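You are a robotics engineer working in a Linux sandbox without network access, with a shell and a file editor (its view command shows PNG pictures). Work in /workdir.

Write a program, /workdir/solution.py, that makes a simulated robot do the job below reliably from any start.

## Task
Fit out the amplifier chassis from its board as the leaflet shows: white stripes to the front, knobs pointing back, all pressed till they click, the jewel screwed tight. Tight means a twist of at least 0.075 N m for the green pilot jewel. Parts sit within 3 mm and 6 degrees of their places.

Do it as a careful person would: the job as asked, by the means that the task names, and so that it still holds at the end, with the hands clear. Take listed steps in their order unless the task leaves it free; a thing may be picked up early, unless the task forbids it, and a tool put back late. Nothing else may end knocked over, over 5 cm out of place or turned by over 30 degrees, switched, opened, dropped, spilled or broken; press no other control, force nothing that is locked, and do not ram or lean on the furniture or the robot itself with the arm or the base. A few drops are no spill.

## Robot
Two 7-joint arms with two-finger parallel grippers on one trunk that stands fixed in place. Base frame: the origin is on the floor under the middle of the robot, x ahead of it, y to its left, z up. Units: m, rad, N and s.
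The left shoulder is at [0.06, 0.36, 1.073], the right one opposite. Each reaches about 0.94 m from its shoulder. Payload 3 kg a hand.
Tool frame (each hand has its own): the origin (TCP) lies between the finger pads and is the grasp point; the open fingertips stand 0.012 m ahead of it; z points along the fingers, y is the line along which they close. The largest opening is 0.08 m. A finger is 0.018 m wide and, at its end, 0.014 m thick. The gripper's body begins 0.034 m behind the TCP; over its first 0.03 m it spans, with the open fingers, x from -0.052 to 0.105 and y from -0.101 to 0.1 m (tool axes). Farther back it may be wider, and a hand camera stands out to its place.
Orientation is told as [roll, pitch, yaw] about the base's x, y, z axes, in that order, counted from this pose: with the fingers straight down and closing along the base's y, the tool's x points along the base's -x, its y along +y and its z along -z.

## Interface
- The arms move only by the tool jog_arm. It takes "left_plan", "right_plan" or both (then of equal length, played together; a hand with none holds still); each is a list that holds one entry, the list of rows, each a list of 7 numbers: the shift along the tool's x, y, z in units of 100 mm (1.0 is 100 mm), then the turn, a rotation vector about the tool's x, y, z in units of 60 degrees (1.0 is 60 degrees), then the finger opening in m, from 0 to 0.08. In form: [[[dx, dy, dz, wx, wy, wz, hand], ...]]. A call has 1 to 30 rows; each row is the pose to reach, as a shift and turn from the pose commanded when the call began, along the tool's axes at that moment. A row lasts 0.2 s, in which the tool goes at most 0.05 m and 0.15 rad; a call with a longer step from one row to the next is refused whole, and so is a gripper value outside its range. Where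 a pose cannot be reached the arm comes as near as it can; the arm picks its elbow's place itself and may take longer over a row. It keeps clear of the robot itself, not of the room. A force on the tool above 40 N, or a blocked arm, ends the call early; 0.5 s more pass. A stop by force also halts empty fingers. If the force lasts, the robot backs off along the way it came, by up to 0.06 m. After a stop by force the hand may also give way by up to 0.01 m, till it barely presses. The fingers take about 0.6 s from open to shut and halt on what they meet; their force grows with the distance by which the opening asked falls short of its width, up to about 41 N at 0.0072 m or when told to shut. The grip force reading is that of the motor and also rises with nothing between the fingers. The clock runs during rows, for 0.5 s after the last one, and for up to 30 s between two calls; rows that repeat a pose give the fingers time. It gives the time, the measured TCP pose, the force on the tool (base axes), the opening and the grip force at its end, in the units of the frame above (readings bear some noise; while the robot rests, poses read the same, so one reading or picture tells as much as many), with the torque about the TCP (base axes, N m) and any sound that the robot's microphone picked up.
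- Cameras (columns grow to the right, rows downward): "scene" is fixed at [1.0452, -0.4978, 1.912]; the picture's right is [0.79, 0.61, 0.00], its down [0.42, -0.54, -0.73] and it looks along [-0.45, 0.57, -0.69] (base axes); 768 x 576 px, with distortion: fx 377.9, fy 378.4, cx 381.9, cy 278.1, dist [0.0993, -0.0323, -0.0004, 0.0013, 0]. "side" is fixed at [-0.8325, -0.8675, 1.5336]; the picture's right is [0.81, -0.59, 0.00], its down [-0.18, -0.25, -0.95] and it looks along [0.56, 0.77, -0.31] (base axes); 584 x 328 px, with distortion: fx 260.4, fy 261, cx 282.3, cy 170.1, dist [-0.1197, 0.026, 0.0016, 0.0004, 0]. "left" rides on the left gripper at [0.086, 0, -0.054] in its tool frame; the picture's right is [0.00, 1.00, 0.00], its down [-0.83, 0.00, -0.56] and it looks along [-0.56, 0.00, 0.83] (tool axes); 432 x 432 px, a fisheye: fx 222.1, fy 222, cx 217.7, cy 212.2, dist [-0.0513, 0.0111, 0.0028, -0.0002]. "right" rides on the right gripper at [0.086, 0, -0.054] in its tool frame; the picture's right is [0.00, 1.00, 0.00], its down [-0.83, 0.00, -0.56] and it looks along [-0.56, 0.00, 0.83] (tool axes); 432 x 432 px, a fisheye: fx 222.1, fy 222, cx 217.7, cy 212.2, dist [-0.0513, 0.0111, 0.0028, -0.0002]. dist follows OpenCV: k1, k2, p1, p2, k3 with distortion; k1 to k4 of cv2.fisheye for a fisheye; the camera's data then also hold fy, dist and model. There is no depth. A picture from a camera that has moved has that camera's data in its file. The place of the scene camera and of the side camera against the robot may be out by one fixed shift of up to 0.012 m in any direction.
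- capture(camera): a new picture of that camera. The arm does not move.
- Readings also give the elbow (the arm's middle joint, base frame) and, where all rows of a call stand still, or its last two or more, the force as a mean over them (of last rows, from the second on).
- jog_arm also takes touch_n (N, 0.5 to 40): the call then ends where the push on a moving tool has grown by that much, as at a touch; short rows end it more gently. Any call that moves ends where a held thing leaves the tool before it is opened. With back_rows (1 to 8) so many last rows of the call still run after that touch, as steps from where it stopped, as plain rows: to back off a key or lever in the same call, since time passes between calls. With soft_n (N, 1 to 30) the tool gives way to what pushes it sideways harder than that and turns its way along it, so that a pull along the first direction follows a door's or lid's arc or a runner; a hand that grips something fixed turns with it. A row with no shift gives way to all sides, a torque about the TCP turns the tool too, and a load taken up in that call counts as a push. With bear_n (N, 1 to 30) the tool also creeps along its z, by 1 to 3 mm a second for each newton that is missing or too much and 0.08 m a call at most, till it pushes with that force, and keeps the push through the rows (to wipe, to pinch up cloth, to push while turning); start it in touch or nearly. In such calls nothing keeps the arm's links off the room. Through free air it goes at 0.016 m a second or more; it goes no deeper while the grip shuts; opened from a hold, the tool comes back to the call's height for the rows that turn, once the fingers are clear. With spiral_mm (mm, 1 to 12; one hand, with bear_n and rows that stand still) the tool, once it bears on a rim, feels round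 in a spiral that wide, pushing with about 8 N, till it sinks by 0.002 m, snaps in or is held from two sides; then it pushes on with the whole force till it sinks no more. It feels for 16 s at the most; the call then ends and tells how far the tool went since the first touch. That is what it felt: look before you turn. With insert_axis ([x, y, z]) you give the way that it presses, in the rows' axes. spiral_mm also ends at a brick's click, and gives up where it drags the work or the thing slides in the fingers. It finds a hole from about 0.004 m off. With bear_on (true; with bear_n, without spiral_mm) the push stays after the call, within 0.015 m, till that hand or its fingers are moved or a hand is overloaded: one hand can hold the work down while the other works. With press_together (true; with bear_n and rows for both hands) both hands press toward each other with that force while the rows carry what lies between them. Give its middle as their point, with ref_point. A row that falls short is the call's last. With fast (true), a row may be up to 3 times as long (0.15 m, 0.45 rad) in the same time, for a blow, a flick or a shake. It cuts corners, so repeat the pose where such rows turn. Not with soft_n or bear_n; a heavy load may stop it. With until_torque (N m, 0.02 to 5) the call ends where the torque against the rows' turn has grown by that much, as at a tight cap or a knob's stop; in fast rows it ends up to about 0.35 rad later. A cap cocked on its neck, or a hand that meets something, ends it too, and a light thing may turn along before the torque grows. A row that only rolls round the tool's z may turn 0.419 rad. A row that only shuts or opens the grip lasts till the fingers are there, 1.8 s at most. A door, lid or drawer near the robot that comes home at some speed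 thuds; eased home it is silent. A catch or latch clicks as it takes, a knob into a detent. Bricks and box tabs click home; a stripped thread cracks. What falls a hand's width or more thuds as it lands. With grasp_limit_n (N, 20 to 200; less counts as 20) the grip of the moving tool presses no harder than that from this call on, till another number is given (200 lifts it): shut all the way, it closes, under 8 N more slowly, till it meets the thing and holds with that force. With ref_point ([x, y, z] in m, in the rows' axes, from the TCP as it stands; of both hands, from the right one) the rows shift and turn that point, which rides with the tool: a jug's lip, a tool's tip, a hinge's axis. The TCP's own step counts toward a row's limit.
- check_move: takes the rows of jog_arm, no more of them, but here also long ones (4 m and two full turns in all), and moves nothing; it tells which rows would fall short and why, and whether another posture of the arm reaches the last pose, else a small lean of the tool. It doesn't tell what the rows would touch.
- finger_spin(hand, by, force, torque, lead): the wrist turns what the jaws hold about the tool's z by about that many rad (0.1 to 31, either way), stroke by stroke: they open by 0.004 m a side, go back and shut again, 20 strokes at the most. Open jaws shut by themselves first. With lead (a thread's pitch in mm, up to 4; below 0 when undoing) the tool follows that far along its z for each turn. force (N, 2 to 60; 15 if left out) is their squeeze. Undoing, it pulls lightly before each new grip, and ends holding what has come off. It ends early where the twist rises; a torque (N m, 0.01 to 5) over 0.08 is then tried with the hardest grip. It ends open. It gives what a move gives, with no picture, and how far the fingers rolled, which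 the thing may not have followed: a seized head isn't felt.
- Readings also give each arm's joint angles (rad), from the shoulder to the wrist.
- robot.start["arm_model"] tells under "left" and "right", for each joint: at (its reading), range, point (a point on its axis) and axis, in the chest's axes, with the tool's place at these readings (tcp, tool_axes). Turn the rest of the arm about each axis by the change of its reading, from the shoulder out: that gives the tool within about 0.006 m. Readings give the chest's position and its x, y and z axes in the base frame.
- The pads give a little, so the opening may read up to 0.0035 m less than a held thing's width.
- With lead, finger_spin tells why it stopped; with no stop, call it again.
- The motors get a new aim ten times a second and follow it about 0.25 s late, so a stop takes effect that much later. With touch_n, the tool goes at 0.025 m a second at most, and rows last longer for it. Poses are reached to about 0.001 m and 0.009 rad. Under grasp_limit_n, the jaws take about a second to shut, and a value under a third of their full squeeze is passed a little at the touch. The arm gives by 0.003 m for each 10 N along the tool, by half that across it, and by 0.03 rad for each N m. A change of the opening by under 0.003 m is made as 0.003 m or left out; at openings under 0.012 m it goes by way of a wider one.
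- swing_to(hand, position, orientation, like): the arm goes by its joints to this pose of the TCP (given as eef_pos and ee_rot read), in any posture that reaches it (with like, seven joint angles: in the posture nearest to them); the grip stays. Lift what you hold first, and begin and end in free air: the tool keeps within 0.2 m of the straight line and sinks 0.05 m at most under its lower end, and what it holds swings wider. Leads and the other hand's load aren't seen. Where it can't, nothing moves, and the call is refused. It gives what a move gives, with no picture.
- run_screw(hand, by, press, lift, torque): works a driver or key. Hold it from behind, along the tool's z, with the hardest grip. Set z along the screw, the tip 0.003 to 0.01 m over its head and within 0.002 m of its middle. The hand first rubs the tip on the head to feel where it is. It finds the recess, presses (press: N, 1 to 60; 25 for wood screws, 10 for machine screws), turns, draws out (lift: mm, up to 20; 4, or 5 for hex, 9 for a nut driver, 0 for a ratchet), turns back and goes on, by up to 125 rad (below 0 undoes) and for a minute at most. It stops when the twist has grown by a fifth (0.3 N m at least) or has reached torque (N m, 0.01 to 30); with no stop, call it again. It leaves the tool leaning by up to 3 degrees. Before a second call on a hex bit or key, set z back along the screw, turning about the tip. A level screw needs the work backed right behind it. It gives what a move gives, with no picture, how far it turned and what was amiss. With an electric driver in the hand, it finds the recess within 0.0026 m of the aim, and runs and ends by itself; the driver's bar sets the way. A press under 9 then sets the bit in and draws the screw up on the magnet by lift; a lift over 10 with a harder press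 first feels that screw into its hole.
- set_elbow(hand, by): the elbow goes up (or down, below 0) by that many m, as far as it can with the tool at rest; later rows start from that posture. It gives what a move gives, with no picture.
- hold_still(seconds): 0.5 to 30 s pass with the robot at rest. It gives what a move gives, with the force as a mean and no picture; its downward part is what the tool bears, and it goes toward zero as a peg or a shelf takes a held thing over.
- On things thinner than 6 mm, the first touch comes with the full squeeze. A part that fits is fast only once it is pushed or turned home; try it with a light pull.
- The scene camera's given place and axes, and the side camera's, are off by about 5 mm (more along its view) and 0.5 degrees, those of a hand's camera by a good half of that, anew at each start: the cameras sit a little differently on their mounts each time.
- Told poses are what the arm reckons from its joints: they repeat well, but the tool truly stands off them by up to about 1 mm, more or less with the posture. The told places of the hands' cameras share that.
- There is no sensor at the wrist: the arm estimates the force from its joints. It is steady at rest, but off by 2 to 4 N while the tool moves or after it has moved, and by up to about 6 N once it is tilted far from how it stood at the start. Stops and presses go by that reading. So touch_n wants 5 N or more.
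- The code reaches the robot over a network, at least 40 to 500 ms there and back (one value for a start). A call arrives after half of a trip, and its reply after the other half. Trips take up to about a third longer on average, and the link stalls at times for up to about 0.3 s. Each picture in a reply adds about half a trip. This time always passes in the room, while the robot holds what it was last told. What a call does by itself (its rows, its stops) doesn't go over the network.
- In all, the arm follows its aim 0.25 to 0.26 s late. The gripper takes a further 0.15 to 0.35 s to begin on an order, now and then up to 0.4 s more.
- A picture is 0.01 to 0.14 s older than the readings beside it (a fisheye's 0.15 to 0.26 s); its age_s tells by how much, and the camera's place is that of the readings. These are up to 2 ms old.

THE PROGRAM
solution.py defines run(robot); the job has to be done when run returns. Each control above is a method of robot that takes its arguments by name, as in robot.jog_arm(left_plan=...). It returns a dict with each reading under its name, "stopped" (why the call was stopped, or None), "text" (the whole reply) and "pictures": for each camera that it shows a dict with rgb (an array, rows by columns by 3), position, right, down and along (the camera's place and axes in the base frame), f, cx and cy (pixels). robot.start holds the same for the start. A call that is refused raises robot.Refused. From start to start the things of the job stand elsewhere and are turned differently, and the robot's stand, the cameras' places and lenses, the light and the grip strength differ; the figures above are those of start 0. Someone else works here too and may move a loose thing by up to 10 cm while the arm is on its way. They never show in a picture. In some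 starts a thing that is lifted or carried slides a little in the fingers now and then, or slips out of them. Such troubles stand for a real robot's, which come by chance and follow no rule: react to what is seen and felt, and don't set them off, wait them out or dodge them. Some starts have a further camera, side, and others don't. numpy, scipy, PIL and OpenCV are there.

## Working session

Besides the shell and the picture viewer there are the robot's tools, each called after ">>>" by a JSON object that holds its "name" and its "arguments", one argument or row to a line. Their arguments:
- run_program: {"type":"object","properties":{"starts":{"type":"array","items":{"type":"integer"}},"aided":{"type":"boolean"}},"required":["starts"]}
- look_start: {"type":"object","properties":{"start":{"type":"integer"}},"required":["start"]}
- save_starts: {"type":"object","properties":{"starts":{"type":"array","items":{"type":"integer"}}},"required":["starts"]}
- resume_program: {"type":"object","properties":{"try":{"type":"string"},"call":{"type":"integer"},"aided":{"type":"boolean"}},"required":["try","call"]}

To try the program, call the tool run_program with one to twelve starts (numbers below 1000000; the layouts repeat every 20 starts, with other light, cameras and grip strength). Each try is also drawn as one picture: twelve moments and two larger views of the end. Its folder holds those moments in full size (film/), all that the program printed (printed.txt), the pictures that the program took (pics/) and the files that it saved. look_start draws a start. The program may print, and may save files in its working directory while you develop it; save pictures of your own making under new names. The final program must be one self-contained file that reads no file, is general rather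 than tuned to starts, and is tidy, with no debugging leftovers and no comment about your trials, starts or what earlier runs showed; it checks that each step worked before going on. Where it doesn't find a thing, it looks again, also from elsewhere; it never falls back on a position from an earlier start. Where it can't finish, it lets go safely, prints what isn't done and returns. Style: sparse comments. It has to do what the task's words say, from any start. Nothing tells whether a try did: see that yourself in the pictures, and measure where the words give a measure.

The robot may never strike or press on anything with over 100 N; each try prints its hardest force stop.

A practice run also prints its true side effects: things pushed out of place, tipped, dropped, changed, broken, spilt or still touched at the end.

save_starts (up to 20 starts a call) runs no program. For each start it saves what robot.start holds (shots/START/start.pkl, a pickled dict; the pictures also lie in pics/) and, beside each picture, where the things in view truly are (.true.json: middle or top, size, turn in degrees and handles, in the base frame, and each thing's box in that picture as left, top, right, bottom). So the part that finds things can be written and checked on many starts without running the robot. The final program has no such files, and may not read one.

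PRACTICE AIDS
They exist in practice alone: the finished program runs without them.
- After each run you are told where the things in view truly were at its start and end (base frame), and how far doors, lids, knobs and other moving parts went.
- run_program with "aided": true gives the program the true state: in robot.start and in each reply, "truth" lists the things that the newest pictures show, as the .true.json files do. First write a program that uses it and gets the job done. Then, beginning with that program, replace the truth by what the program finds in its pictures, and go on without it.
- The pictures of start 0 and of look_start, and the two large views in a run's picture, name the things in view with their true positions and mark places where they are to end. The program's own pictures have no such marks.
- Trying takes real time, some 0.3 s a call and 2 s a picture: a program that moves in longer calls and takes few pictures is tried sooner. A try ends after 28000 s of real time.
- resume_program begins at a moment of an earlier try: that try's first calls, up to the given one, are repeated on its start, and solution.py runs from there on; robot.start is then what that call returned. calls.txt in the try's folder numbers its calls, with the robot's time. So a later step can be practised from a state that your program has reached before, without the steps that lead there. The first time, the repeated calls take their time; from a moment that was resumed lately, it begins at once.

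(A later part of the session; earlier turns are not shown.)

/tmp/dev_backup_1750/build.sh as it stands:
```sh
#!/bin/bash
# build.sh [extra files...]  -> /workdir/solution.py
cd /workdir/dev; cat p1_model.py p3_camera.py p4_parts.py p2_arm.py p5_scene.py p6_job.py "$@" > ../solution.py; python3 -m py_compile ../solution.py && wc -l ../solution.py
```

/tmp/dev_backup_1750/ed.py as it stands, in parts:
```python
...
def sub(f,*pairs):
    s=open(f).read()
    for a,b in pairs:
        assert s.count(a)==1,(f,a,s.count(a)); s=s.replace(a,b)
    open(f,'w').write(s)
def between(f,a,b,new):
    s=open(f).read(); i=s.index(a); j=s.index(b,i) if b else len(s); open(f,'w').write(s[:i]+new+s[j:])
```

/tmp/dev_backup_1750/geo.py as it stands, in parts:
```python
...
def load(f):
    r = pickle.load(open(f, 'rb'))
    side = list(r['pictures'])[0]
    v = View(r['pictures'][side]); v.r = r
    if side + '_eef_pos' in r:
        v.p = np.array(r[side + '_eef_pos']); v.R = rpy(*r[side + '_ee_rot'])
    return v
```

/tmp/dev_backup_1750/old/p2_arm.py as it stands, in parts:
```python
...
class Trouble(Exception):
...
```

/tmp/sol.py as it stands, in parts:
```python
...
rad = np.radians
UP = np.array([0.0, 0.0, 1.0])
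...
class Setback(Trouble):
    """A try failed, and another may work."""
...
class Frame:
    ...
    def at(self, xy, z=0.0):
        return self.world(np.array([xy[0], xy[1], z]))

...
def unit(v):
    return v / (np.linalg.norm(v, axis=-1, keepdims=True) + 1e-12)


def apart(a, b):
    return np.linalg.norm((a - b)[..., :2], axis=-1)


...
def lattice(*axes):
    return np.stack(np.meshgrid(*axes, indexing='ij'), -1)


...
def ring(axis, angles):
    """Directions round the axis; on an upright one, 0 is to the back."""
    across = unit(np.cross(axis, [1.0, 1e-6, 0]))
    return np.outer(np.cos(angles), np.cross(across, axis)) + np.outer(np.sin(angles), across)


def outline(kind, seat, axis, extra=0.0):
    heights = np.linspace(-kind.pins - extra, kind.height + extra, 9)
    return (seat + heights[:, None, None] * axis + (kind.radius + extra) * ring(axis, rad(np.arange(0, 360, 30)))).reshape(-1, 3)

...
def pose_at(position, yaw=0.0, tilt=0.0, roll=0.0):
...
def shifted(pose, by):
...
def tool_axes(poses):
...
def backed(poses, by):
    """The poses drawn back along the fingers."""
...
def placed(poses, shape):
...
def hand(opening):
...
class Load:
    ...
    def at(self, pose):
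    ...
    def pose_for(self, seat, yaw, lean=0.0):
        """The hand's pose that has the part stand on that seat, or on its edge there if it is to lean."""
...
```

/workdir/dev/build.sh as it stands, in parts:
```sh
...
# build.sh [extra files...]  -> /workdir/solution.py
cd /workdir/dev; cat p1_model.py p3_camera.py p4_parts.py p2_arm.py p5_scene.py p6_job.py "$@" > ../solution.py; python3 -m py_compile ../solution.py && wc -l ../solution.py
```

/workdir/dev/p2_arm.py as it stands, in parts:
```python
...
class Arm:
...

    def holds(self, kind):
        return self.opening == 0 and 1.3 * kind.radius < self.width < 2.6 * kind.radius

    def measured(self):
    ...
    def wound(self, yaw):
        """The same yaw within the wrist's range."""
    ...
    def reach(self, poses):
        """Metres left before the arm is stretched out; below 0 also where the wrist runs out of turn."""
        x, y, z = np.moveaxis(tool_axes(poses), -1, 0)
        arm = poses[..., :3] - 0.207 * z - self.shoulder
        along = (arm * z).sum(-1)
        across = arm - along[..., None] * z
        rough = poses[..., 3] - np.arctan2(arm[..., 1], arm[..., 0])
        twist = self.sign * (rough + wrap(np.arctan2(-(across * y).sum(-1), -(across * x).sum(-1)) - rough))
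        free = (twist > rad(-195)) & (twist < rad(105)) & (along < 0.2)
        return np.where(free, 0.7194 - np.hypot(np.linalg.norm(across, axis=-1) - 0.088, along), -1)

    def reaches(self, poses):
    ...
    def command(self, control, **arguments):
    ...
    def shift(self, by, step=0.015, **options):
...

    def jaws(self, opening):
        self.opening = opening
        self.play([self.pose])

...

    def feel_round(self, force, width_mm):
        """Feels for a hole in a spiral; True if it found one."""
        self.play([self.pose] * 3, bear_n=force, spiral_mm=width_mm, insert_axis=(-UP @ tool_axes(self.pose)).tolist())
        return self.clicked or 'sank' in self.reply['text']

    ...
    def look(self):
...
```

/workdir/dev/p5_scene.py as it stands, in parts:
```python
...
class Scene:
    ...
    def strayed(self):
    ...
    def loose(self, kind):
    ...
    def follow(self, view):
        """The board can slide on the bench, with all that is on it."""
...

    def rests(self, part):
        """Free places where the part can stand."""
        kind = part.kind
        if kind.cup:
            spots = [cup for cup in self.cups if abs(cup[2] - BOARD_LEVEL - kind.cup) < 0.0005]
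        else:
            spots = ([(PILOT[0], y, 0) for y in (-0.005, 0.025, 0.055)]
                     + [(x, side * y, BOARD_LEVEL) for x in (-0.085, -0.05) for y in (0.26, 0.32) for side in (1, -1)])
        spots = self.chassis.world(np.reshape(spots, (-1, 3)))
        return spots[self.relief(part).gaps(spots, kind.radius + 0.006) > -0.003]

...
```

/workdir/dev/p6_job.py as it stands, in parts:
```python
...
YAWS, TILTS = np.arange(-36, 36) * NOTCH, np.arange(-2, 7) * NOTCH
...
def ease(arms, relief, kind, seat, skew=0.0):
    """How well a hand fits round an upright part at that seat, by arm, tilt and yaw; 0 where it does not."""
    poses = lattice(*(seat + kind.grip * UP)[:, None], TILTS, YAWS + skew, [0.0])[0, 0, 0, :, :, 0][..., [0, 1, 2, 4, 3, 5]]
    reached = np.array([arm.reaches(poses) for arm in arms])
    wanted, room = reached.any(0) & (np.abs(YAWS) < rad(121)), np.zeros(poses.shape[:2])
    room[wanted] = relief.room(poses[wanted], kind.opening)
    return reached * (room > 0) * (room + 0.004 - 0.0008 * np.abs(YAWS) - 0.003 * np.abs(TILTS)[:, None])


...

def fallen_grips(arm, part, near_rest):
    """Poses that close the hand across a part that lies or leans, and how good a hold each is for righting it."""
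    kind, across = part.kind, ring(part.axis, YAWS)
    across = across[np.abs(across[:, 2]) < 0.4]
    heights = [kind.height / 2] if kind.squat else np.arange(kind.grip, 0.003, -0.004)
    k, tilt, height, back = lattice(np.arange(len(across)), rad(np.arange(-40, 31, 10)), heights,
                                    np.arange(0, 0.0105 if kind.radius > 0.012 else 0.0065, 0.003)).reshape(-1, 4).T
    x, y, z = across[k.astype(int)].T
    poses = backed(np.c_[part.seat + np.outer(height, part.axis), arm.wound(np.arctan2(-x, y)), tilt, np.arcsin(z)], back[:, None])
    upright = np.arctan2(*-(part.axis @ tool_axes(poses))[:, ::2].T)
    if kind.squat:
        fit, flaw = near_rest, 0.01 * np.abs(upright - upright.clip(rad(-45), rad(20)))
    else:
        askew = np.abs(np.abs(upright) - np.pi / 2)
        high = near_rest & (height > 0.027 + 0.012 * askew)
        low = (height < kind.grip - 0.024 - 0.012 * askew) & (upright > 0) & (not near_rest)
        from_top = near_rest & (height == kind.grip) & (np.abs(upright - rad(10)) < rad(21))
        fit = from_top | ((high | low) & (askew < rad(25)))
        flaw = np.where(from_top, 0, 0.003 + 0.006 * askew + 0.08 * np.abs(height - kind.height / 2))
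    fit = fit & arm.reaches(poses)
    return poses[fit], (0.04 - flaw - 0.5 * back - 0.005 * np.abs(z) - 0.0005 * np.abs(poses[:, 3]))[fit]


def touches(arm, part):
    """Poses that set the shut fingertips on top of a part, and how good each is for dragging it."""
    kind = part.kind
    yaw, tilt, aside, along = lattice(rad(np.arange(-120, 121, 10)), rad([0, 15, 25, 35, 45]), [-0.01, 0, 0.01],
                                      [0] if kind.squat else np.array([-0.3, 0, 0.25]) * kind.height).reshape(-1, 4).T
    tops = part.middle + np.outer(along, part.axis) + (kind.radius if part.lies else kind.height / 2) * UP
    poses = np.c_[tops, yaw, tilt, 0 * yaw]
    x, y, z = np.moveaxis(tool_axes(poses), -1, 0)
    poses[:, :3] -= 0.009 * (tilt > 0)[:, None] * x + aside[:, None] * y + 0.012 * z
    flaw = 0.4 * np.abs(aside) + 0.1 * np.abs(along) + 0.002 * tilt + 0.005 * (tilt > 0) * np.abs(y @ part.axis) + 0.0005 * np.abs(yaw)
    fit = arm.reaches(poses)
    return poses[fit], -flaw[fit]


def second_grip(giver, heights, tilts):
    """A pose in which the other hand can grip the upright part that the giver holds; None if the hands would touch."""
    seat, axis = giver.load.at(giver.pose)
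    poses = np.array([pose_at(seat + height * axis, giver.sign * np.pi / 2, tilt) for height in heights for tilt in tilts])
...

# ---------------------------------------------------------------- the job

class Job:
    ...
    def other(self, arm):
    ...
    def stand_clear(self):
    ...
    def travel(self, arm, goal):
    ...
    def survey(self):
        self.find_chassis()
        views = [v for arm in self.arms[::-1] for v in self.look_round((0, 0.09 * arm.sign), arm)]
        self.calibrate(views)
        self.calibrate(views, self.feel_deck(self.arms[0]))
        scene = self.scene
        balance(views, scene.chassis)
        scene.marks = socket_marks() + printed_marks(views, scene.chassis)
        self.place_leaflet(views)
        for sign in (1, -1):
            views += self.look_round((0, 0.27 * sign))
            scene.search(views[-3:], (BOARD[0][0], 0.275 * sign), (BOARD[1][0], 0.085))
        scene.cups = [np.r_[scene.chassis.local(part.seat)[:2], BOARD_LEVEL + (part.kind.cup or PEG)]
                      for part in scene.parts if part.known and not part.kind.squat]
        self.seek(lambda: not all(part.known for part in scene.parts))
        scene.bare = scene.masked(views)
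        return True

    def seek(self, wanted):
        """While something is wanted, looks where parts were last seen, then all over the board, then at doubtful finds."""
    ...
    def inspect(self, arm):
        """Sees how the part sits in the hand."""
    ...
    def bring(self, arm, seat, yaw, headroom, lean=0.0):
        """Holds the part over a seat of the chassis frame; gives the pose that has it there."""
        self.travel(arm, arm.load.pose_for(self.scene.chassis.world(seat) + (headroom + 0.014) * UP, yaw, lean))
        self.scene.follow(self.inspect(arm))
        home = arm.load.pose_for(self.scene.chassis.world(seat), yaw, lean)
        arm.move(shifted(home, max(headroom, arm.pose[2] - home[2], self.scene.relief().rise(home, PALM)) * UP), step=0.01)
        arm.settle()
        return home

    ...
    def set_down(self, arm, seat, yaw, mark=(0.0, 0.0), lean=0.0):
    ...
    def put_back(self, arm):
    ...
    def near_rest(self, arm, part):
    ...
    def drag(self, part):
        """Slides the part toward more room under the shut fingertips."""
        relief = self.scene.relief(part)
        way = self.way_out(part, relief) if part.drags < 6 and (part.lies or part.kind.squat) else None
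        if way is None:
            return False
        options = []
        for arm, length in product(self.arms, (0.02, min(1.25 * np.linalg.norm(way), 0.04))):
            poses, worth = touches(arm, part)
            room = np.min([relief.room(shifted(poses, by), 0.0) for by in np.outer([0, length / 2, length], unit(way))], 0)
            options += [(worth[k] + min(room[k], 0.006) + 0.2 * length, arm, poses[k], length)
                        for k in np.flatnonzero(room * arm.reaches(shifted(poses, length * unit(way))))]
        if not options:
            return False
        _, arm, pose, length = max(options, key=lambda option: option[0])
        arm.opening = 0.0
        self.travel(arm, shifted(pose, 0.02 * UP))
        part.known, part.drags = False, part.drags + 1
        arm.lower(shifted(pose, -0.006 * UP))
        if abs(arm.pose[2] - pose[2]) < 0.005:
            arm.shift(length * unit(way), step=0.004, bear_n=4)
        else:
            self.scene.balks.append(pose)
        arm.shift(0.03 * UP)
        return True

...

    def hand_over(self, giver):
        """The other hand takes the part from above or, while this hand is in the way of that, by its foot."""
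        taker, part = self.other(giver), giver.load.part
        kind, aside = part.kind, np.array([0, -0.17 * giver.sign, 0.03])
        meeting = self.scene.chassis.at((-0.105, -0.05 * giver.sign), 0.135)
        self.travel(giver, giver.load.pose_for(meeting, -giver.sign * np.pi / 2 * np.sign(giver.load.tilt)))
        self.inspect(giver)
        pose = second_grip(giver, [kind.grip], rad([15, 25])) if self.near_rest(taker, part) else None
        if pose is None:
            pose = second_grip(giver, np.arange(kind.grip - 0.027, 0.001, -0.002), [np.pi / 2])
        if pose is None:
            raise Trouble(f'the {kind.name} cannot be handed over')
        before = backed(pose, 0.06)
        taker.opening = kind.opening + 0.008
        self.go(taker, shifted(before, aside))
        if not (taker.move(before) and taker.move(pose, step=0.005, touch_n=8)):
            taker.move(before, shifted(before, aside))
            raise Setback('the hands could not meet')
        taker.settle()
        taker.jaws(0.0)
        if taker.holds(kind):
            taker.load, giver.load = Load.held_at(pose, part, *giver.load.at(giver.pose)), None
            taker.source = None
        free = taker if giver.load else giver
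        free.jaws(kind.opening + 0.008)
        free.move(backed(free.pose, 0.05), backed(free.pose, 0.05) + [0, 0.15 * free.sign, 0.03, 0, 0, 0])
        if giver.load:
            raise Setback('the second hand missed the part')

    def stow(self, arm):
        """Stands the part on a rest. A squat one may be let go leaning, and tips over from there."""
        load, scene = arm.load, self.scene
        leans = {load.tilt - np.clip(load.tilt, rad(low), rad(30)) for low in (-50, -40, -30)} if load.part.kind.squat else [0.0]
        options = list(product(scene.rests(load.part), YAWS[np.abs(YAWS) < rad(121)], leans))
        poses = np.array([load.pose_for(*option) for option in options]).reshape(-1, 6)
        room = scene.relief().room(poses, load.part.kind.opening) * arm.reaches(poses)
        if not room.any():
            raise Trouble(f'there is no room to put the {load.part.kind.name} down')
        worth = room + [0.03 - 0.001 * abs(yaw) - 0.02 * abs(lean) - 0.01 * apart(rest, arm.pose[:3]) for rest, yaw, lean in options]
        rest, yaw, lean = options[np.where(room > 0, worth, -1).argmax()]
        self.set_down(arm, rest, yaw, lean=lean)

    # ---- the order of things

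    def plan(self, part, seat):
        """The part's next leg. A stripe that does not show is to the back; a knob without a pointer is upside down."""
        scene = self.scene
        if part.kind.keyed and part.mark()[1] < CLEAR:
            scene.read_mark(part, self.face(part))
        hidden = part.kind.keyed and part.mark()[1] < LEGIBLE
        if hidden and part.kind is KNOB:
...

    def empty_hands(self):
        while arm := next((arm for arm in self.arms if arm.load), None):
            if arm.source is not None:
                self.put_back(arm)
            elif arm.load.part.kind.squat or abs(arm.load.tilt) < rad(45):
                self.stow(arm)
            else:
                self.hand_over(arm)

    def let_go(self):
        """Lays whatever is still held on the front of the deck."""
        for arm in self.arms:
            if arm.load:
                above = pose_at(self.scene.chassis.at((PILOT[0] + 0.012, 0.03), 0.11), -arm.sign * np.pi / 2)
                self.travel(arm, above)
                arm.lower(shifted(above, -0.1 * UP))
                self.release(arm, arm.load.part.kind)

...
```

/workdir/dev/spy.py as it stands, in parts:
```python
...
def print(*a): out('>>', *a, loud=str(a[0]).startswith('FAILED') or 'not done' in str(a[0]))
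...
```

```bash
cd /workdir/dev; W=170 ./lg 036_start41 1275 2025 | grep -v -E 'search|seek|check' | head -24; W=170 ./lg 036_start41 1275 2025 | grep '>>' | cut -d' ' -f2- | sort | uniq -c; W=170 ./lg 036_start41 1060 1077
```

```text
1432.8 found shield [690.8 30.1 944.1] err [-0.2 0.1 1.1] truth yaw -32 tilt 0
1432.8 plan #143 (0s) shield [690.8 30.1 944.1] left take/put/tilt/turn [ 0. 35. 0. 35.] rest None mark 0 0.00
1440.3 take shield #144 [690.1 30.4 996.1][0 0 0] err [-0.9 0.4 1.1] truth yaw -32 tilt 0
1449.8 . l {} [ 696.9 27. 1060.7] [0.2, -1.0, 0.4] 0.0285 left hand out of reach, approached as far as the arm can: row 7 (row 7: joi !!
1451.2 . l {} [ 697.4 28.2 1066.8] [-1.5, -0.4, -0.4] 0.0285 left hand out of reach, approached as far as the arm can: row 3 (row 3: joi !!
1453.8 >> the left arm was stopped on its way; trying again
1453.8 put_back !!
1453.8 set_down 
1456.7 inspect #145 (0s) tilt -0.0 grip 52.0 err [ 0.3 -0.1 1.3] truth yaw -33 tilt 0
1458.6 bring #145 (0s) home [690. 30.5 996.1][0 0 0] chassis [764.4 50.2 944.1] -0.06 truth [764.5 50. 943. ] 0.0
1461.1 . l {'touch_n': 6} [690.4 31. 996.3] [0.0, -1.6, 1.7] 0.0285 T
1463.9 plan #145 (0s) shield [690.4 31. 944.1] left take/put/tilt/turn [ 0. 35. 0. 35.] rest None mark 0 0.00
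1465.4 take shield #146 [689.8 31.5 996.1][0 0 0] err [-1.2 0.5 1.1] truth yaw -33 tilt 0
1474.7 . l {} [ 696.6 27.7 1060.9] [1.1, -0.2, -0.3] 0.0285 left hand out of reach, approached as far as the arm can: row 7 (row 7: joi !!
1476.1 . l {} [ 697.6 28.8 1066.7] [-0.1, -3.1, -1.1] 0.0285 left hand out of reach, approached as far as the arm can: row 3 (row 3: joi !!
1478.7 >> the left arm was stopped on its way; trying again
1478.7 put_back !!
1478.7 set_down 
1480.4 inspect #147 (0s) tilt -0.0 grip 52.0 err [-1.5 -0.1 1.3] truth yaw -33 tilt 0
1482.3 bring #147 (0s) home [689.8 31.6 996.1][0 0 0] chassis [764.3 50.3 944.1] -0.05 truth [764.5 50. 943. ] 0.0
1484.9 . l {'touch_n': 6} [689.8 31.9 996.6] [-0.7, -1.5, 0.6] 0.0285 T
1487.9 plan #147 (0s) shield [689.8 31.9 944.1] left take/put/tilt/turn [ 0. 35. 0. 35.] rest None mark 0 0.00
1489.4 take shield #148 [689.7 32. 996.1][0 0 0] err [-1.3 -0. 1.1] truth yaw -33 tilt 0
1498.8 . l {} [ 695.9 27.2 1059.8] [0.9, -2.1, 1.4] 0.0285 left hand out of reach, approached as far as the arm can: row 7 (row 7: joi !!
      1 >> FAILED too many tries failed
     23 >> the left arm was stopped on its way; trying again
1067.4 . r {'bear_n': 30, 'spiral_mm': 4} [744.2 -29.6 994.8] [0.6, -9.8, 7.9] 0.0195 the right tool went since the first touch: [-0.0025, -0.0001, -0.0009] 
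1067.4 inspect #106 (0s) tilt 5.0 grip 32.0 err [-1.5 0.1 3.3] truth yaw 19 tilt 3
1072.2 . r {'touch_n': 30} [746.2 -29.3 990.8] [-3.2, -3.1, 1.0] 0.0195 heard: snap : the force on the tool passed its limit at 4 !!
1076.5 confirm #107 (0s) preamp valve err [-0.1 -0.9 0.6] truth yaw 19 tilt 2
1076.5 >> fitted preamp valve
1076.5 STEP preamp valve False
1076.5 seek #107 (0s) FALLEN [('filtecan', [736, 633, 16], 90, 48), ('preamval', [774, -169, 905], 91, 4)]
1076.5 lift !! preamp valve [ 774.5 -191.4 905.4] [-0.06, 0.99, 0.12] {'least': 0.003}
1076.5 lift #107 (1s) no
1076.5 drag !! preamp valve [ 774.5 -191.4 905.4] [-0.06, 0.99, 0.12] {}
1076.5 way_out #107 (2s) none
1076.5 drag #107 (2s) no
1076.5 lift !! preamp valve [ 774.5 -191.4 905.4] [-0.06, 0.99, 0.12] {'least': 0.0015}
1076.5 lift #107 (1s) no
1076.5 make_room !! preamp valve [ 774.5 -191.4 905.4] [-0.06, 0.99, 0.12] {}
```

```bash
cd /workdir/dev; cat p3_camera.py | sed -n 1,200p
```

```text
# ---------------------------------------------------------------- pictures

@dataclass
class Camera:
    mount: np.ndarray = field(default_factory=lambda: np.zeros(6))     # off its told place: shift and turn
    grey: np.ndarray = field(default_factory=lambda: np.zeros(3))      # how it shows the deck


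class View:
    """A picture of a hand's fisheye camera."""

    def __init__(self, picture, camera):
        self.rgb = picture['rgb'].astype(np.float32)
        self.camera = camera
        self.told = np.array(picture['position'], float)
        self.told_axes = Rotation.from_matrix([picture['right'], picture['down'], picture['along']]).as_matrix()
        self.focal = np.array([picture['f'], picture.get('fy', picture['f'])])
        self.middle = np.array([picture['cx'], picture['cy']])
        self.lens = [*picture['dist'][3::-1], 1]
        rows, columns = np.indices(self.rgb.shape[:2])
        self.valid = np.float32(np.hypot(columns - self.middle[0], rows - self.middle[1]) < 1.03 * self.focal[0])

    def without(self, bodies):
        view = copy.copy(self)
        view.valid = self.valid.copy()
        for points in bodies:
            cv2.fillConvexPoly(view.valid, cv2.convexHull(self.project(points).astype(np.int32)), 0)
        return view

    @property
    def eye(self):
        return self.told + self.camera.mount[:3] @ self.told_axes

    @property
    def axes(self):
        return Rotation.from_rotvec(self.camera.mount[3:]).as_matrix() @ self.told_axes

    def project(self, points):
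        q = (points - self.eye) @ self.axes.T
        r = np.hypot(q[..., 0], q[..., 1]) + 1e-12
        t = np.minimum(np.arctan2(r, q[..., 2]), 1.6)
        return q[..., :2] * (t * np.polyval(self.lens, t * t) / r)[..., None] * self.focal + self.middle

    @cached_property
    def tones(self):
        r, g, b = cv2.split(np.log(cv2.GaussianBlur(self.rgb, (0, 0), 0.7) + 8))
        return np.dstack([r - g, b - g, (r + g + b) / 3])

    @cached_property
    def slopes(self):
        du, dv = (cv2.Sobel(self.tones * np.float32([1.5, 1.5, 1]), -1, *order, scale=1 / 8) for order in ((1, 0), (0, 1)))
        return np.dstack([(du * du).sum(-1), (du * dv).sum(-1), (dv * dv).sum(-1)])

    @cached_property
    def broad_slopes(self):
        return cv2.GaussianBlur(self.slopes, (0, 0), 2.0)

    @staticmethod
    def pick(pixels, *images):
        """Each image's values at the pixels; 0 outside it."""
        flat = pixels.astype(np.float32).reshape(-1, 2)
        grid = np.resize(flat, (len(flat) // 256 + 1, 256, 2))
        return [cv2.remap(image, grid, None, cv2.INTER_LINEAR).reshape(-1, *image.shape[2:])[:len(flat)]
                .reshape(*pixels.shape[:-1], *image.shape[2:]) for image in images]

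    def sample(self, points, *images):
        return self.pick(self.project(points), *images)


# ---------------------------------------------------------------- finding the chassis

def deck_drawing(pitch):
    grid = plan_grid(DECK[0] + 0.008, DECK[1], pitch)
    cream, black = (160, 140, 100), (30, 28, 28)
    drawing = np.full(grid.shape, (110, 80, 45), np.float32)
    drawing[np.abs(grid[..., 0]) < DECK[0]] = 75, 78, 78
    drawing[(grid[..., 0] > -DECK[0]) & (grid[..., 0] < STRIP)] = cream
    for centre, half, _ in TRANSFORMERS:
        drawing[inside(grid, centre, half)] = black
    for places, radius, hole in ((OCTALS, 0.017, 0.005), (NOVALS, 0.0125, 0.006)):
        for place in places:
            drawing[within(grid, np.add(place, (0.004, 0)), radius)] = cream
            drawing[within(grid, np.add(place, (0.006, 0)), hole)] = black
    return cv2.GaussianBlur(drawing, (0, 0), 0.8)


def spot_chassis(views, pitch=0.004):
    """(match, frame) of the likeliest deck in front of the robot."""
    drawing, grid = deck_drawing(pitch), plan_grid(0.34, 0.56, pitch)
    inner = grid[drawing.shape[0] // 2:, drawing.shape[1] // 2:]

    def best(heights, yaws):
        found = []
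        for z in heights:
            for yaw in yaws:
                frame = Frame(np.array([0.68, 0.0, z]), yaw)
                match = sum(cv2.matchTemplate(v.sample(frame.world(grid), v.rgb)[0], drawing, cv2.TM_CCOEFF_NORMED)
                            for v in views) / len(views)
                at = np.unravel_index(match.argmax(), match.shape)
                found.append((match[at], Frame(frame.world(inner[at]), yaw)))
        return max(found, key=lambda f: f[0])

    _, rough = best(np.arange(0.76, 1.07, 0.03), rad(np.arange(-32, 33, 8)))
    return best(rough.origin[2] + np.arange(-0.02, 0.021, 0.005), rough.yaw + rad(np.arange(-4, 5, 2)))


MARK_PITCH = 0.0005


def detail(rgb):
    grey = np.log(rgb.mean(-1) + 25, dtype=np.float32)
    return cv2.GaussianBlur(grey, (0, 0), 1.0) - cv2.GaussianBlur(grey, (0, 0), 4.0)


@cache
def socket_marks():
    """Landmarks as (place in the chassis frame, look from above)."""
    grid = plan_grid(0.022, 0.022, MARK_PITCH)
    octal = within(grid, (0, 0), 0.017) & ~within(grid, (0, 0), 0.0043) & ~within(grid, (-0.0052, 0), 0.0014)
    for angle in rad(np.arange(22.5, 360, 45)):
        octal &= ~within(grid, 0.0087 * yawed(angle)[:, 0], 0.0015)
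    noval = within(grid, (0, 0), 0.0125) & ~within(grid, (0, 0), 0.0071)
    octal, noval = (detail(50.0 + 100 * face[..., None]) for face in (octal, noval))
    return ([(np.array([*p, OCTAL_TOP]), octal[19:-19, 19:-19]) for p in OCTALS]
            + [(np.array([*p, NOVAL_TOP]), noval[16:-16, 16:-16]) for p in NOVALS])


def printed_marks(views, chassis):
    """Landmarks learnt from the lettering, each from the nearest view."""
    marks = []
    for centre, half in LETTERING:
        place = np.array([*centre, 0])
        view = min(views, key=lambda v: np.linalg.norm(v.eye - chassis.world(place)))
        grid = plan_grid(*np.add(half, 12 * MARK_PITCH), MARK_PITCH)
        marks.append((place, detail(view.sample(chassis.world(grid + place), view.rgb)[0])[12:-12, 12:-12]))
    return marks


def sightings(view, chassis, marks, slack):
    """(view, place, pixel) of the landmarks that show within slack of where they are expected."""
    found = []
    for place, look in marks:
        half = (np.array(look.shape) // 2) * MARK_PITCH
        grid = plan_grid(*(half + slack), MARK_PITCH)
        rgb, valid = view.sample(chassis.world(grid + place), view.rgb, view.valid)
        if unit(view.eye - chassis.world(place))[2] < 0.55:
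            continue
        match = cv2.matchTemplate(detail(rgb), look, cv2.TM_CCOEFF_NORMED)
        i, j = np.unravel_index(match.argmax(), match.shape)
        if match[i, j] < 0.55 or not (0 < i < len(match) - 1 and 0 < j < len(match) - 1):
            continue
        if valid[i:i + look.shape[0], j:j + look.shape[1]].min() < 1:
            continue
        peak = [k + (c - a) / (2 * (2 * b - a - c)) for k, (a, b, c) in ((i, match[i - 1:i + 2, j]), (j, match[i, j - 1:j + 2]))]
        offset = (np.array(peak) - len(match) // 2) * MARK_PITCH
        found.append((view, place, view.project(chassis.world(place + [*offset, 0]))))
    return found


def adjust(chassis, seen, mounts, level=None):
    """Fits the chassis and the camera mounts to the sightings; gives the frame and the misses in pixels."""
    def misses(x):
        for mount, values in zip(mounts, x[4:].reshape(-1, 6)):
            mount[:] = values
        frame = Frame(x[:3], x[3])
        return np.array([view.project(frame.world(place)) - pixel for view, place, pixel in seen])

    def residuals(x):
        off_level = 0 if level is None else (x[2] - level) / 0.0001
        return np.r_[misses(x).ravel(), off_level, (x[4:].reshape(-1, 6) / np.repeat([0.004, 0.007], 3)).ravel()]

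    x = least_squares(residuals, np.r_[chassis.origin, chassis.yaw, np.ravel(mounts)], loss='soft_l1', x_scale=0.002).x
    return Frame(x[:3], x[3]), np.linalg.norm(misses(x), axis=1)


def drift(view, chassis, marks):
    """How far the chassis has slid, as (x, y, yaw); None if too little of it shows."""
    seen = sightings(view, chassis, marks, 0.005)
    if len(seen) < 3:
        return None
    places, pixels = (np.array(column) for column in list(zip(*seen))[1:])

    def residuals(x):
        frame = Frame(chassis.origin + [*x[:2], 0], chassis.yaw + x[2])
        return np.r_[(view.project(frame.world(places)) - pixels).ravel() / 0.6, x[2] / 0.002]

    fit = least_squares(residuals, np.zeros(3), loss='cauchy', x_scale=0.001)
    return fit.x if (np.abs(fit.fun[:-1].reshape(-1, 2)).max(1) < 2).sum() >= 3 else None


def balance(views, chassis):
    """Takes each camera's grey from the cream strip."""
    strip = chassis.world(plan_grid(0.01, DECK[1] - 0.02, 0.003) + [PILOT[0], 0, 0]).reshape(-1, 3)
    for view in views:
        samples = [tones[valid > 0.99] for tones, valid in
                   (v.sample(strip, v.tones, v.valid) for v in views if v.camera is view.camera)]
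        view.camera.grey = np.median(np.vstack(samples), 0) - (0.11, -0.19, 0.57)
```

```bash
cd /workdir/runs/036_start41; python3 - <<'E'
import pickle,numpy as np,glob
np.set_printoptions(precision=2,suppress=True)
for n in list(range(4,150,9))+[143,144,145,146]:
    r=pickle.load(open(f'v{n:03d}.pkl','rb')); print(n,np.array(r['left_joint angles']),np.array(r['left_elbow']),np.array(r['left_eef_pos']),np.degrees(r['left_ee_rot']).round())
E
grep -h -o 'out of reach.*' ../0[23]*/log.txt | cut -c60-75 | sort | uniq -c | sort -rn | head; grep -c 'out of reach' ../0[23]*/log.txt | grep -v ':0'; sed -n 700,703p calls.txt | cut -c1-200
```

```text
4 [ 0.05 -0.2   0.07  2.13  0.02  1.21  0.11] [0.08 0.35 1.4 ] [0.55 0.3  1.14] [0. 0. 0.]
13 [ 0.2  -0.2  -0.07  2.15 -0.02  1.19  0.13] [0.08 0.36 1.4 ] [0.55 0.3  1.12] [ 0.  0. -0.]
22 [ 0.23  0.44  0.09  1.67 -0.05  1.03 -0.37] [0.26 0.31 1.32] [0.7  0.16 0.99] [  0.   0. -40.]
31 [ 0.21  0.26 -0.22  2.13 -0.01  0.6   0.38] [0.22 0.34 1.36] [0.66 0.37 0.95] [  0. -10.  21.]
40 [ 0.7   0.56 -0.24  1.34  0.13  1.25  1.25] [0.25 0.22 1.3 ] [0.68 0.   1.05] [ 0. -0. 45.]
49 [ 0.24  0.87 -0.3   0.84  0.23  1.47  0.02] [0.35 0.31 1.22] [0.83 0.29 1.05] [0. 0. 0.]
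58 [ 0.47  0.34 -0.33  1.7   0.12  1.13 -0.94] [0.23 0.3  1.35] [0.7  0.24 1.05] [  0.  -0. -60.]
67 [ 0.68  0.34 -0.8   1.79  0.27  1.11  0.84] [0.22 0.31 1.35] [0.69 0.38 1.05] [-0. -0. 60.]
76 [ 0.91 -0.27 -0.72  2.15 -0.19  1.2   0.27] [0.09 0.41 1.39] [0.55 0.3  1.12] [ 0. -0.  0.]
85 [ 0.9  -0.27 -0.72  2.15 -0.19  1.2   0.27] [0.09 0.41 1.39] [0.55 0.3  1.12] [ 0. -0.  0.]
94 [ 0.9  -0.27 -0.71  2.15 -0.19  1.2   0.27] [0.09 0.41 1.39] [0.55 0.3  1.12] [ 0. -0.  0.]
103 [ 0.89 -0.27 -0.71  2.15 -0.18  1.2   0.27] [0.09 0.41 1.39] [0.55 0.3  1.12] [ 0. -0.  0.]
112 [ 0.89 -0.26 -0.7   2.15 -0.18  1.2   0.27] [0.09 0.41 1.39] [0.55 0.3  1.12] [ 0. -0.  0.]
121 [ 1.19  0.63 -1.11  1.63  0.59  1.25 -0.04] [0.21 0.19 1.31] [0.69 0.16 1.05] [-0. -0. -0.]
130 [ 2.03  0.46 -2.07  2.13  0.43  1.28 -0.21] [0.08 0.23 1.37] [0.55 0.3  1.12] [-0.  0. -0.]
139 [ 2.68 -0.93 -2.14  1.06 -0.74  1.48  0.36] [0.34 0.42 1.23] [0.81 0.3  1.05] [ 0. -0. -0.]
148 [ 2.81 -1.22 -1.56  1.3  -1.23  1.67  0.98] [0.37 0.38 1.18] [0.69 0.03 1.04] [ 0.  0. -0.]
143 [ 2.87 -0.75 -2.08  1.41 -0.65  1.35  1.85] [0.32 0.36 1.28] [0.68 0.05 1.05] [-0.  0. 60.]
144 [ 2.86 -0.94 -1.9   1.32 -0.88  1.46  0.89] [0.34 0.36 1.24] [0.69 0.03 1.04] [-0. -0.  0.]
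145 [ 2.8  -1.25 -1.57  1.33 -1.27  1.65  1.  ] [0.37 0.38 1.17] [0.69 0.03 1.02] [ 0. -0. -0.]
146 [ 2.81 -1.22 -1.56  1.3  -1.24  1.67  0.98] [0.37 0.38 1.18] [0.69 0.03 1.04] [ 0. -0. -0.]
     25 1: th !!
     22 7: joi !!
     19 1: joi !!
     18 9: the !!
     18 1: the !!
      5  12: t !!
      4 3: joi !!
      2 4: th !!
      1 9: th !!
      1 8: joi !!
../021_start12/log.txt:1
../024_start12/log.txt:2
../025_start12/log.txt:22
../027_start28/log.txt:4
../036_start40/log.txt:2
../036_start41/log.txt:82
../036_start42/log.txt:2
../036_start43/log.txt:2
../036_start44/log.txt:2
700 1621.1 s jog_arm
701 1622.8 s jog_arm
702 1623.0 s capture
703 1624.7 s jog_arm
```

```bash
cd /workdir/dev; cp -r /workdir/dev /tmp/dev_before_036; cat ed.py; for s in 40 43 44; do grep -B3 -A1 'out of reach' ../runs/036_start$s/log.txt | sed 's/  */ /g' | cut -c1-170 | head -8; echo; done; ./build.sh spy.py; time python3 mock.py | tail -1; grep ' plan ' /tmp/mock/log.txt | sed 's/  */ /g' | cut -d' ' -f5- | cut -c1-120 > /tmp/plan_before.txt; cat /tmp/plan_before.txt
```

```text
import os; os.chdir('/workdir/dev')
def sub(f,*pairs):
    s=open(f).read()
    for a,b in pairs:
        assert s.count(a)==1,(f,a,s.count(a)); s=s.replace(a,b)
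    open(f,'w').write(s)
def between(f,a,b,new):
    s=open(f).read(); i=s.index(a); j=s.index(b,i) if b else len(s); open(f,'w').write(s[:i]+new+s[j:])
 566.0 . l {'bear_n': 8, 'spiral_mm': 4} [826.1 291.9 979.5] [-1.5, -1.5, 0.0] 0.0313 the left tool went since the first touch: [0.0014, 0.0006, -0.0095] stopped in row 3
 575.2 look_round #58 (0s) [ 742.4 229. 1109.3] [ 716. 291.3 1108.9] [ 742.1 355.3 1109.2]
 575.2 plan #58 (1s) power valve [826.1 291.9 909.1] left take/put/tilt/turn [-99. -55. 20. -0.] rest None mark -44 0.69
 578.7 . l {} [ 822.3 292.2 1127.7] [-1.3, 0.3, -0.8] 0.045 left hand out of reach, approached as far as the arm can: row 12 (row 12: t !!
 580.1 . l {} [ 820.1 293.1 1128.3] [-0.7, -0.4, 1.0] 0.045 left hand out of reach, approached as far as the arm can: row 4 (row 4: the !!
 584.0 >> the left arm was stopped on its way; trying again

 748.1 search #69 (5s) missing [] doubtful []
 748.1 seek #69 (6s) FALLEN [('filtecan', [653, 253, 911], 90, -90)]
 748.1 lift !! filter can [629.1 254.1 910.5] [1.0, -0.0, -0.0] {'least': 0.003}
 762.8 . r {} [612.3 157.2 985.3] [0.2, 1.5, 1.7] 0.0465 right hand out of reach, approached as far as the arm can: row 18 (row 18: !!
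 763.7 . r {} [612.4 157.1 985.5] [0.1, 1.7, 1.5] 0.0465 right hand out of reach, approached as far as the arm can: row 1 (row 1: th !!
 772.3 >> the right arm was stopped on its way; trying again

 699.8 hand_over right tilt 90 grip 23.0 off 0.0 err [ 0.5 -1.1 -2. ] truth yaw 81 tilt 5
 708.9 inspect #68 (0s) tilt 96.0 grip 23.0 err [ 0. -0.2 -2.3] truth yaw 81 tilt 5
 708.9 >> FAILED the rectifier cannot be handed over
 715.8 . r {} [ 708.2 77.7 1053. ] [0.0, 0.4, -0.8] 0.0309 right hand out of reach, approached as far as the arm can: row 1 (row 1: th !!
 720.8 . r {'touch_n': 6} [ 709.7 80.1 1003.7] [-0.5, -0.3, -0.6] 0.0309 stopped in row 15 (right hand): the force on the tool changed by as much as 
--
1030.6 lift !! preamp valve [ 739.7 -260.4 905.8] [-0.97, -0.24, -0.0] {'least': 0.003}
1039.6 take preamp valve #104 [ 706.7 -268.8 911.4][14 20 0] err [ 0.8 -0.9 0.8] truth yaw 16 tilt 91

1801 ../solution.py
(1s) jewel [ 680. -225. 895.] right take/put/tilt/turn [ 20. -40. 15. 300.] rest [697. 45. 943.] mark 0 0.00
(0s) jewel [697. 45. 943.] left take/put/tilt/turn [-35. -40. 0. 355.] rest None mark 0 0.00
(0s) knob [680. 290. 895.] left take/put/tilt/turn [-20. -60. 20. 0.] rest None mark 40 0.30
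(0s) knob [680. 365. 895.] left take/put/tilt/turn [10. 35. 10. 0.] rest None mark -25 0.30
(0s) power valve [825. 290. 909.] left take/put/tilt/turn [-50. -65. 15. 0.] rest None mark 15 0.30
(0s) power valve [825. 365. 909.] left take/put/tilt/turn [ 80. 85. 0. 345.] rest [825. 290. 909.] mark -20 0.30
(1s) power valve [825. 290. 909.] left take/put/tilt/turn [-70. -55. 20. 0.] rest None mark -15 0.40
(0s) rectifier [750. 290. 909.] left take/put/tilt/turn [-20. 10. 0. 0.] rest None mark -30 0.30
(0s) filter can [750. 365. 909.] left take/put/tilt/turn [55. 30. 0. 0.] rest None mark 25 0.30
(0s) preamp valve [ 825. -172. 905.] right take/put/tilt/turn [ 50. 40. 5. 350.] rest None mark 0 0.00
(0s) preamp valve [ 825. -227. 905.] right take/put/tilt/turn [35. 35. 0. 0.] rest None mark 0 0.00
(0s) preamp valve [ 825. -282. 905.] right take/put/tilt/turn [ 0. 35. 0. 35.] rest None mark 0 0.00
(0s) shield [ 750. -172. 895.] right take/put/tilt/turn [ 50. 35. 5. 345.] rest None mark 0 0.00
(0s) shield [ 750. -227. 895.] right take/put/tilt/turn [-40. 35. 0. 75.] rest None mark 0 0.00
(0s) shield [ 750. -282. 895.] right take/put/tilt/turn [ 0. 30. 0. 30.] rest None mark 0 0.00
real	0m16.819s
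user	0m16.026s
sys	0m0.877s
```

```bash
cd /workdir/dev; cat > /tmp/e1.py <<'E'
import sys; sys.path.insert(0,'/workdir/dev')
from ed import *
sub('p2_arm.py',("(along < 0.2)","(along < 0.5)"),
("""    def jaws(self, opening):""","""    def unwind(self):
        \"\"\"In free air: back to the posture of the start, from which the shoulder's joints creep away.\"\"\"
        self.command('swing_to', hand=self.side, position=self.reply[f'{self.side}_eef_pos'],
                     orientation=self.reply[f'{self.side}_ee_rot'], like=self.robot.start[f'{self.side}_joint angles'])
        self.pose = self.measured()

    def jaws(self, opening):"""),
("""    def holds(self, kind):""","""    @property
    def twisted(self):
        return abs(self.reply[f'{self.side}_joint angles'][0]) > 1.5

    def holds(self, kind):"""))
sub('p5_scene.py',
("""        kind = part.kind
        if kind.cup:
            spots""","""        kind = part.kind
        if kind.cup and not lying:
            spots"""),
("""    def rests(self, part):
        \"\"\"Free places where the part can stand.\"\"\"""","""    def rests(self, part, lying=False):
        \"\"\"Free places where the part can stand or lie.\"\"\""""))
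sub('p6_job.py',
("0.003 * np.abs(TILTS)[:, None])","0.002 * np.abs(TILTS)[:, None] - 0.2 * TILTS[:, None] ** 6)"))
between('p6_job.py','def fallen_grips(','# ---------------------------------------------------------------- the job','''def fallen_grips(arm, part, near_rest):
    """Poses that close the hand across a part that lies or leans, and how good a hold each is for righting it."""
    kind, across = part.kind, ring(part.axis, YAWS[::2])
    across = across[np.abs(across[:, 2]) < 0.55]
    heights = [kind.height / 2] if kind.squat else np.arange(kind.grip + 0.004, 0, -0.004)
    k, tilt, height, back = lattice(np.arange(len(across)), rad(np.arange(-50, 51, 10)), heights,
                                    np.arange(0, 0.0105 if kind.radius > 0.012 else 0.0065, 0.003)).reshape(-1, 4).T
    x, y, z = across[k.astype(int)].T
    poses = backed(np.c_[part.seat + np.outer(height, part.axis), arm.wound(np.arctan2(-x, y)), tilt, np.arcsin(z)], back[:, None])
    upright = np.arctan2(*-(part.axis @ tool_axes(poses))[:, ::2].T)
    if kind.squat:
        flaw = 0.01 * np.abs(upright - upright.clip(rad(-45), rad(20))) + (not near_rest)
    else:
        askew = np.abs(np.abs(upright) - np.pi / 2)
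        high = near_rest & (height > 0.027 + 0.012 * askew)
        low = (height < kind.grip - 0.024 - 0.012 * askew) & (upright > 0) & (not near_rest)
        from_top = near_rest & (height > kind.grip - 0.001) & (np.abs(upright - rad(10)) < rad(21))
        flaw = np.where(from_top, 0, np.where((high | low) & (askew < rad(25)), 0.003, 0.02)
                        + 0.006 * askew + 0.08 * np.abs(height - kind.height / 2))
    fit = (flaw < 1) & arm.reaches(poses)
    return poses[fit], -(flaw + 0.5 * back + 0.005 * np.abs(z) + 0.0005 * np.abs(poses[:, 3]) + 0.003 * tilt ** 2)[fit]


def touches(arm, part):
    """Poses that set the shut fingertips on top of a part, and how good each is for dragging it."""
    kind = part.kind
    yaw, tilt, aside, along = lattice(arm.wound(YAWS[::2]), rad([0, 15, 25, 35, 45, -25, -35, -45]), [-0.01, 0, 0.01],
                                      [0] if kind.squat else np.array([-0.3, 0, 0.25]) * kind.height).reshape(-1, 4).T
    tops = part.middle + np.outer(along, part.axis) + (kind.radius if part.lies else kind.height / 2) * UP
    poses = np.c_[tops, yaw, tilt, 0 * yaw]
    x, y, z = np.moveaxis(tool_axes(poses), -1, 0)
    poses[:, :3] -= 0.009 * np.sign(tilt)[:, None] * x + aside[:, None] * y + 0.012 * z
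    flaw = 0.4 * np.abs(aside) + 0.1 * np.abs(along) + 0.003 * np.abs(tilt) + 0.005 * (tilt != 0) * np.abs(y @ part.axis) + 0.001 * np.abs(yaw)
    fit = arm.reaches(poses)
    return poses[fit], -flaw[fit]


def second_grip(giver, held_at, heights, tilts):
    """A pose in which the other hand can grip the part that the giver holds; None if the hands would touch."""
    seat, axis = giver.load.at(held_at)
    lean = np.arctan2(giver.sign * axis[1], axis[2])
    poses = np.array([pose_at(seat + height * axis, giver.sign * np.pi / 2, min(tilt - lean, rad(100)))
                      for height in heights for tilt in tilts])
    gaps = KDTree(placed(held_at, hand(giver.width))).query(placed(poses, hand(giver.width)))[0].min(1)
    return poses[np.minimum(gaps, 0.009).argmax()] if gaps.max() > 0.005 else None


''')
between('p6_job.py','    def hand_over(self, giver):','        before = backed(pose, 0.06)','''    def hand_over(self, giver):
        """The other hand takes the part from above or, while this hand is in the way of that, by its foot."""
        taker, load = self.other(giver), giver.load
        part, kind, level = load.part, load.part.kind, np.sign(load.tilt) * np.pi / 2
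        meeting = self.scene.chassis.at((-0.105, -0.05 * giver.sign), 0.14)
        held_at, aside = load.pose_for(meeting, -giver.sign * level, load.tilt - level), np.array([0, -0.17 * giver.sign, 0.03])
        pose = second_grip(giver, held_at, kind.grip + np.array([0, 0.004]), rad([15, 25, 5])) if self.near_rest(taker, part) else None
        if pose is None and self.near_rest(giver, part):
            pose = second_grip(giver, held_at, np.linspace(max(kind.grip - 0.04, 0.003), 0.003, 10), [np.pi / 2])
        if pose is None or kind.squat or abs(load.tilt - level) > rad(27):
            return False
        self.travel(giver, held_at)
        pose = shifted(pose, (giver.pose - held_at)[:3])
''')
sub('p6_job.py',("""            raise Setback('the second hand missed the part')
""","""            raise Setback('the second hand missed the part')
        return True
"""))
between('p6_job.py','    def stow(self, arm):','    # ---- the order of things','''    def stow(self, arm, lying=False):
        """Stands or lays the part on a rest. A squat one may be let go leaning, and tips over from there."""
        load, kind, relief = arm.load, arm.load.part.kind, self.scene.relief()
        leans = {load.tilt - np.clip(load.tilt, rad(low), rad(30)) for low in (-50, -40, -30)} if kind.squat else [0.0]
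        leans = [np.sign(load.tilt) * np.pi / 2] if lying else leans
        options = list(product(self.scene.rests(load.part, lying), arm.wound(YAWS), leans))
        poses = np.array([load.pose_for(*option) for option in options]).reshape(-1, 6)
        room = relief.room(poses, kind.opening) * arm.reaches(poses) * (np.abs(poses[:, 4]) < rad(55))
        if lying:
            room *= relief.gaps(placed(poses, outline(kind, load.seat, load.axis)), 0.006).min(-1, initial=1) > -0.002
        if not room.any():
            return False
        worth = room - [0.001 * abs(yaw) + 0.02 * abs(lean) + 0.01 * apart(rest, arm.pose[:3]) + 0.02 * lying * abs(np.sin(yaw))
                        for rest, yaw, lean in options]
        rest, yaw, lean = options[np.where(room > 0, worth, -1).argmax()]
        self.set_down(arm, rest, yaw, lean=lean)
        return True

''')
between('p6_job.py','    def empty_hands(self):','    def let_go(self):','''    def empty_hands(self):
        for passes in range(3):
            for arm in [arm for arm in self.arms if arm.load]:
                if arm.source is not None:
                    self.put_back(arm)
                elif not (self.stow(arm) or passes < 2 and self.hand_over(arm) or self.stow(arm, lying=True)):
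                    raise Trouble(f'there is no room to put the {arm.load.part.kind.name} down')

''')
sub('p6_job.py',("""        scene = self.scene
        self.seek(lambda: scene.strayed() or not scene.loose(kind))
""","""        scene = self.scene
        for arm in self.arms:
            if arm.twisted:
                self.stand_clear()
                arm.unwind()
        self.seek(lambda: scene.strayed() or not scene.loose(kind))
"""),
("""        self.scene.follow(self.inspect(arm))
""","""        self.scene.follow(arm.look() if lean else self.inspect(arm))
"""),
("arm.shift(length * unit(way), step=0.004, bear_n=4)","arm.shift(length * unit(way), step=0.004, bear_n=4, insert_axis=arm.down())"))
sub('p2_arm.py',("insert_axis=(-UP @ tool_axes(self.pose)).tolist())","insert_axis=self.down())"),
("    def feel_round(","    def down(self):\n        return (-UP @ tool_axes(self.pose)).tolist()\n\n    def feel_round("))
E
python3 /tmp/e1.py; ./build.sh spy.py; python3 mock.py | tail -1; grep ' plan ' /tmp/mock/log.txt | sed 's/  */ /g' | cut -d' ' -f5- | cut -c1-120 | diff - /tmp/plan_before.txt
```

```text
1826 ../solution.py
```

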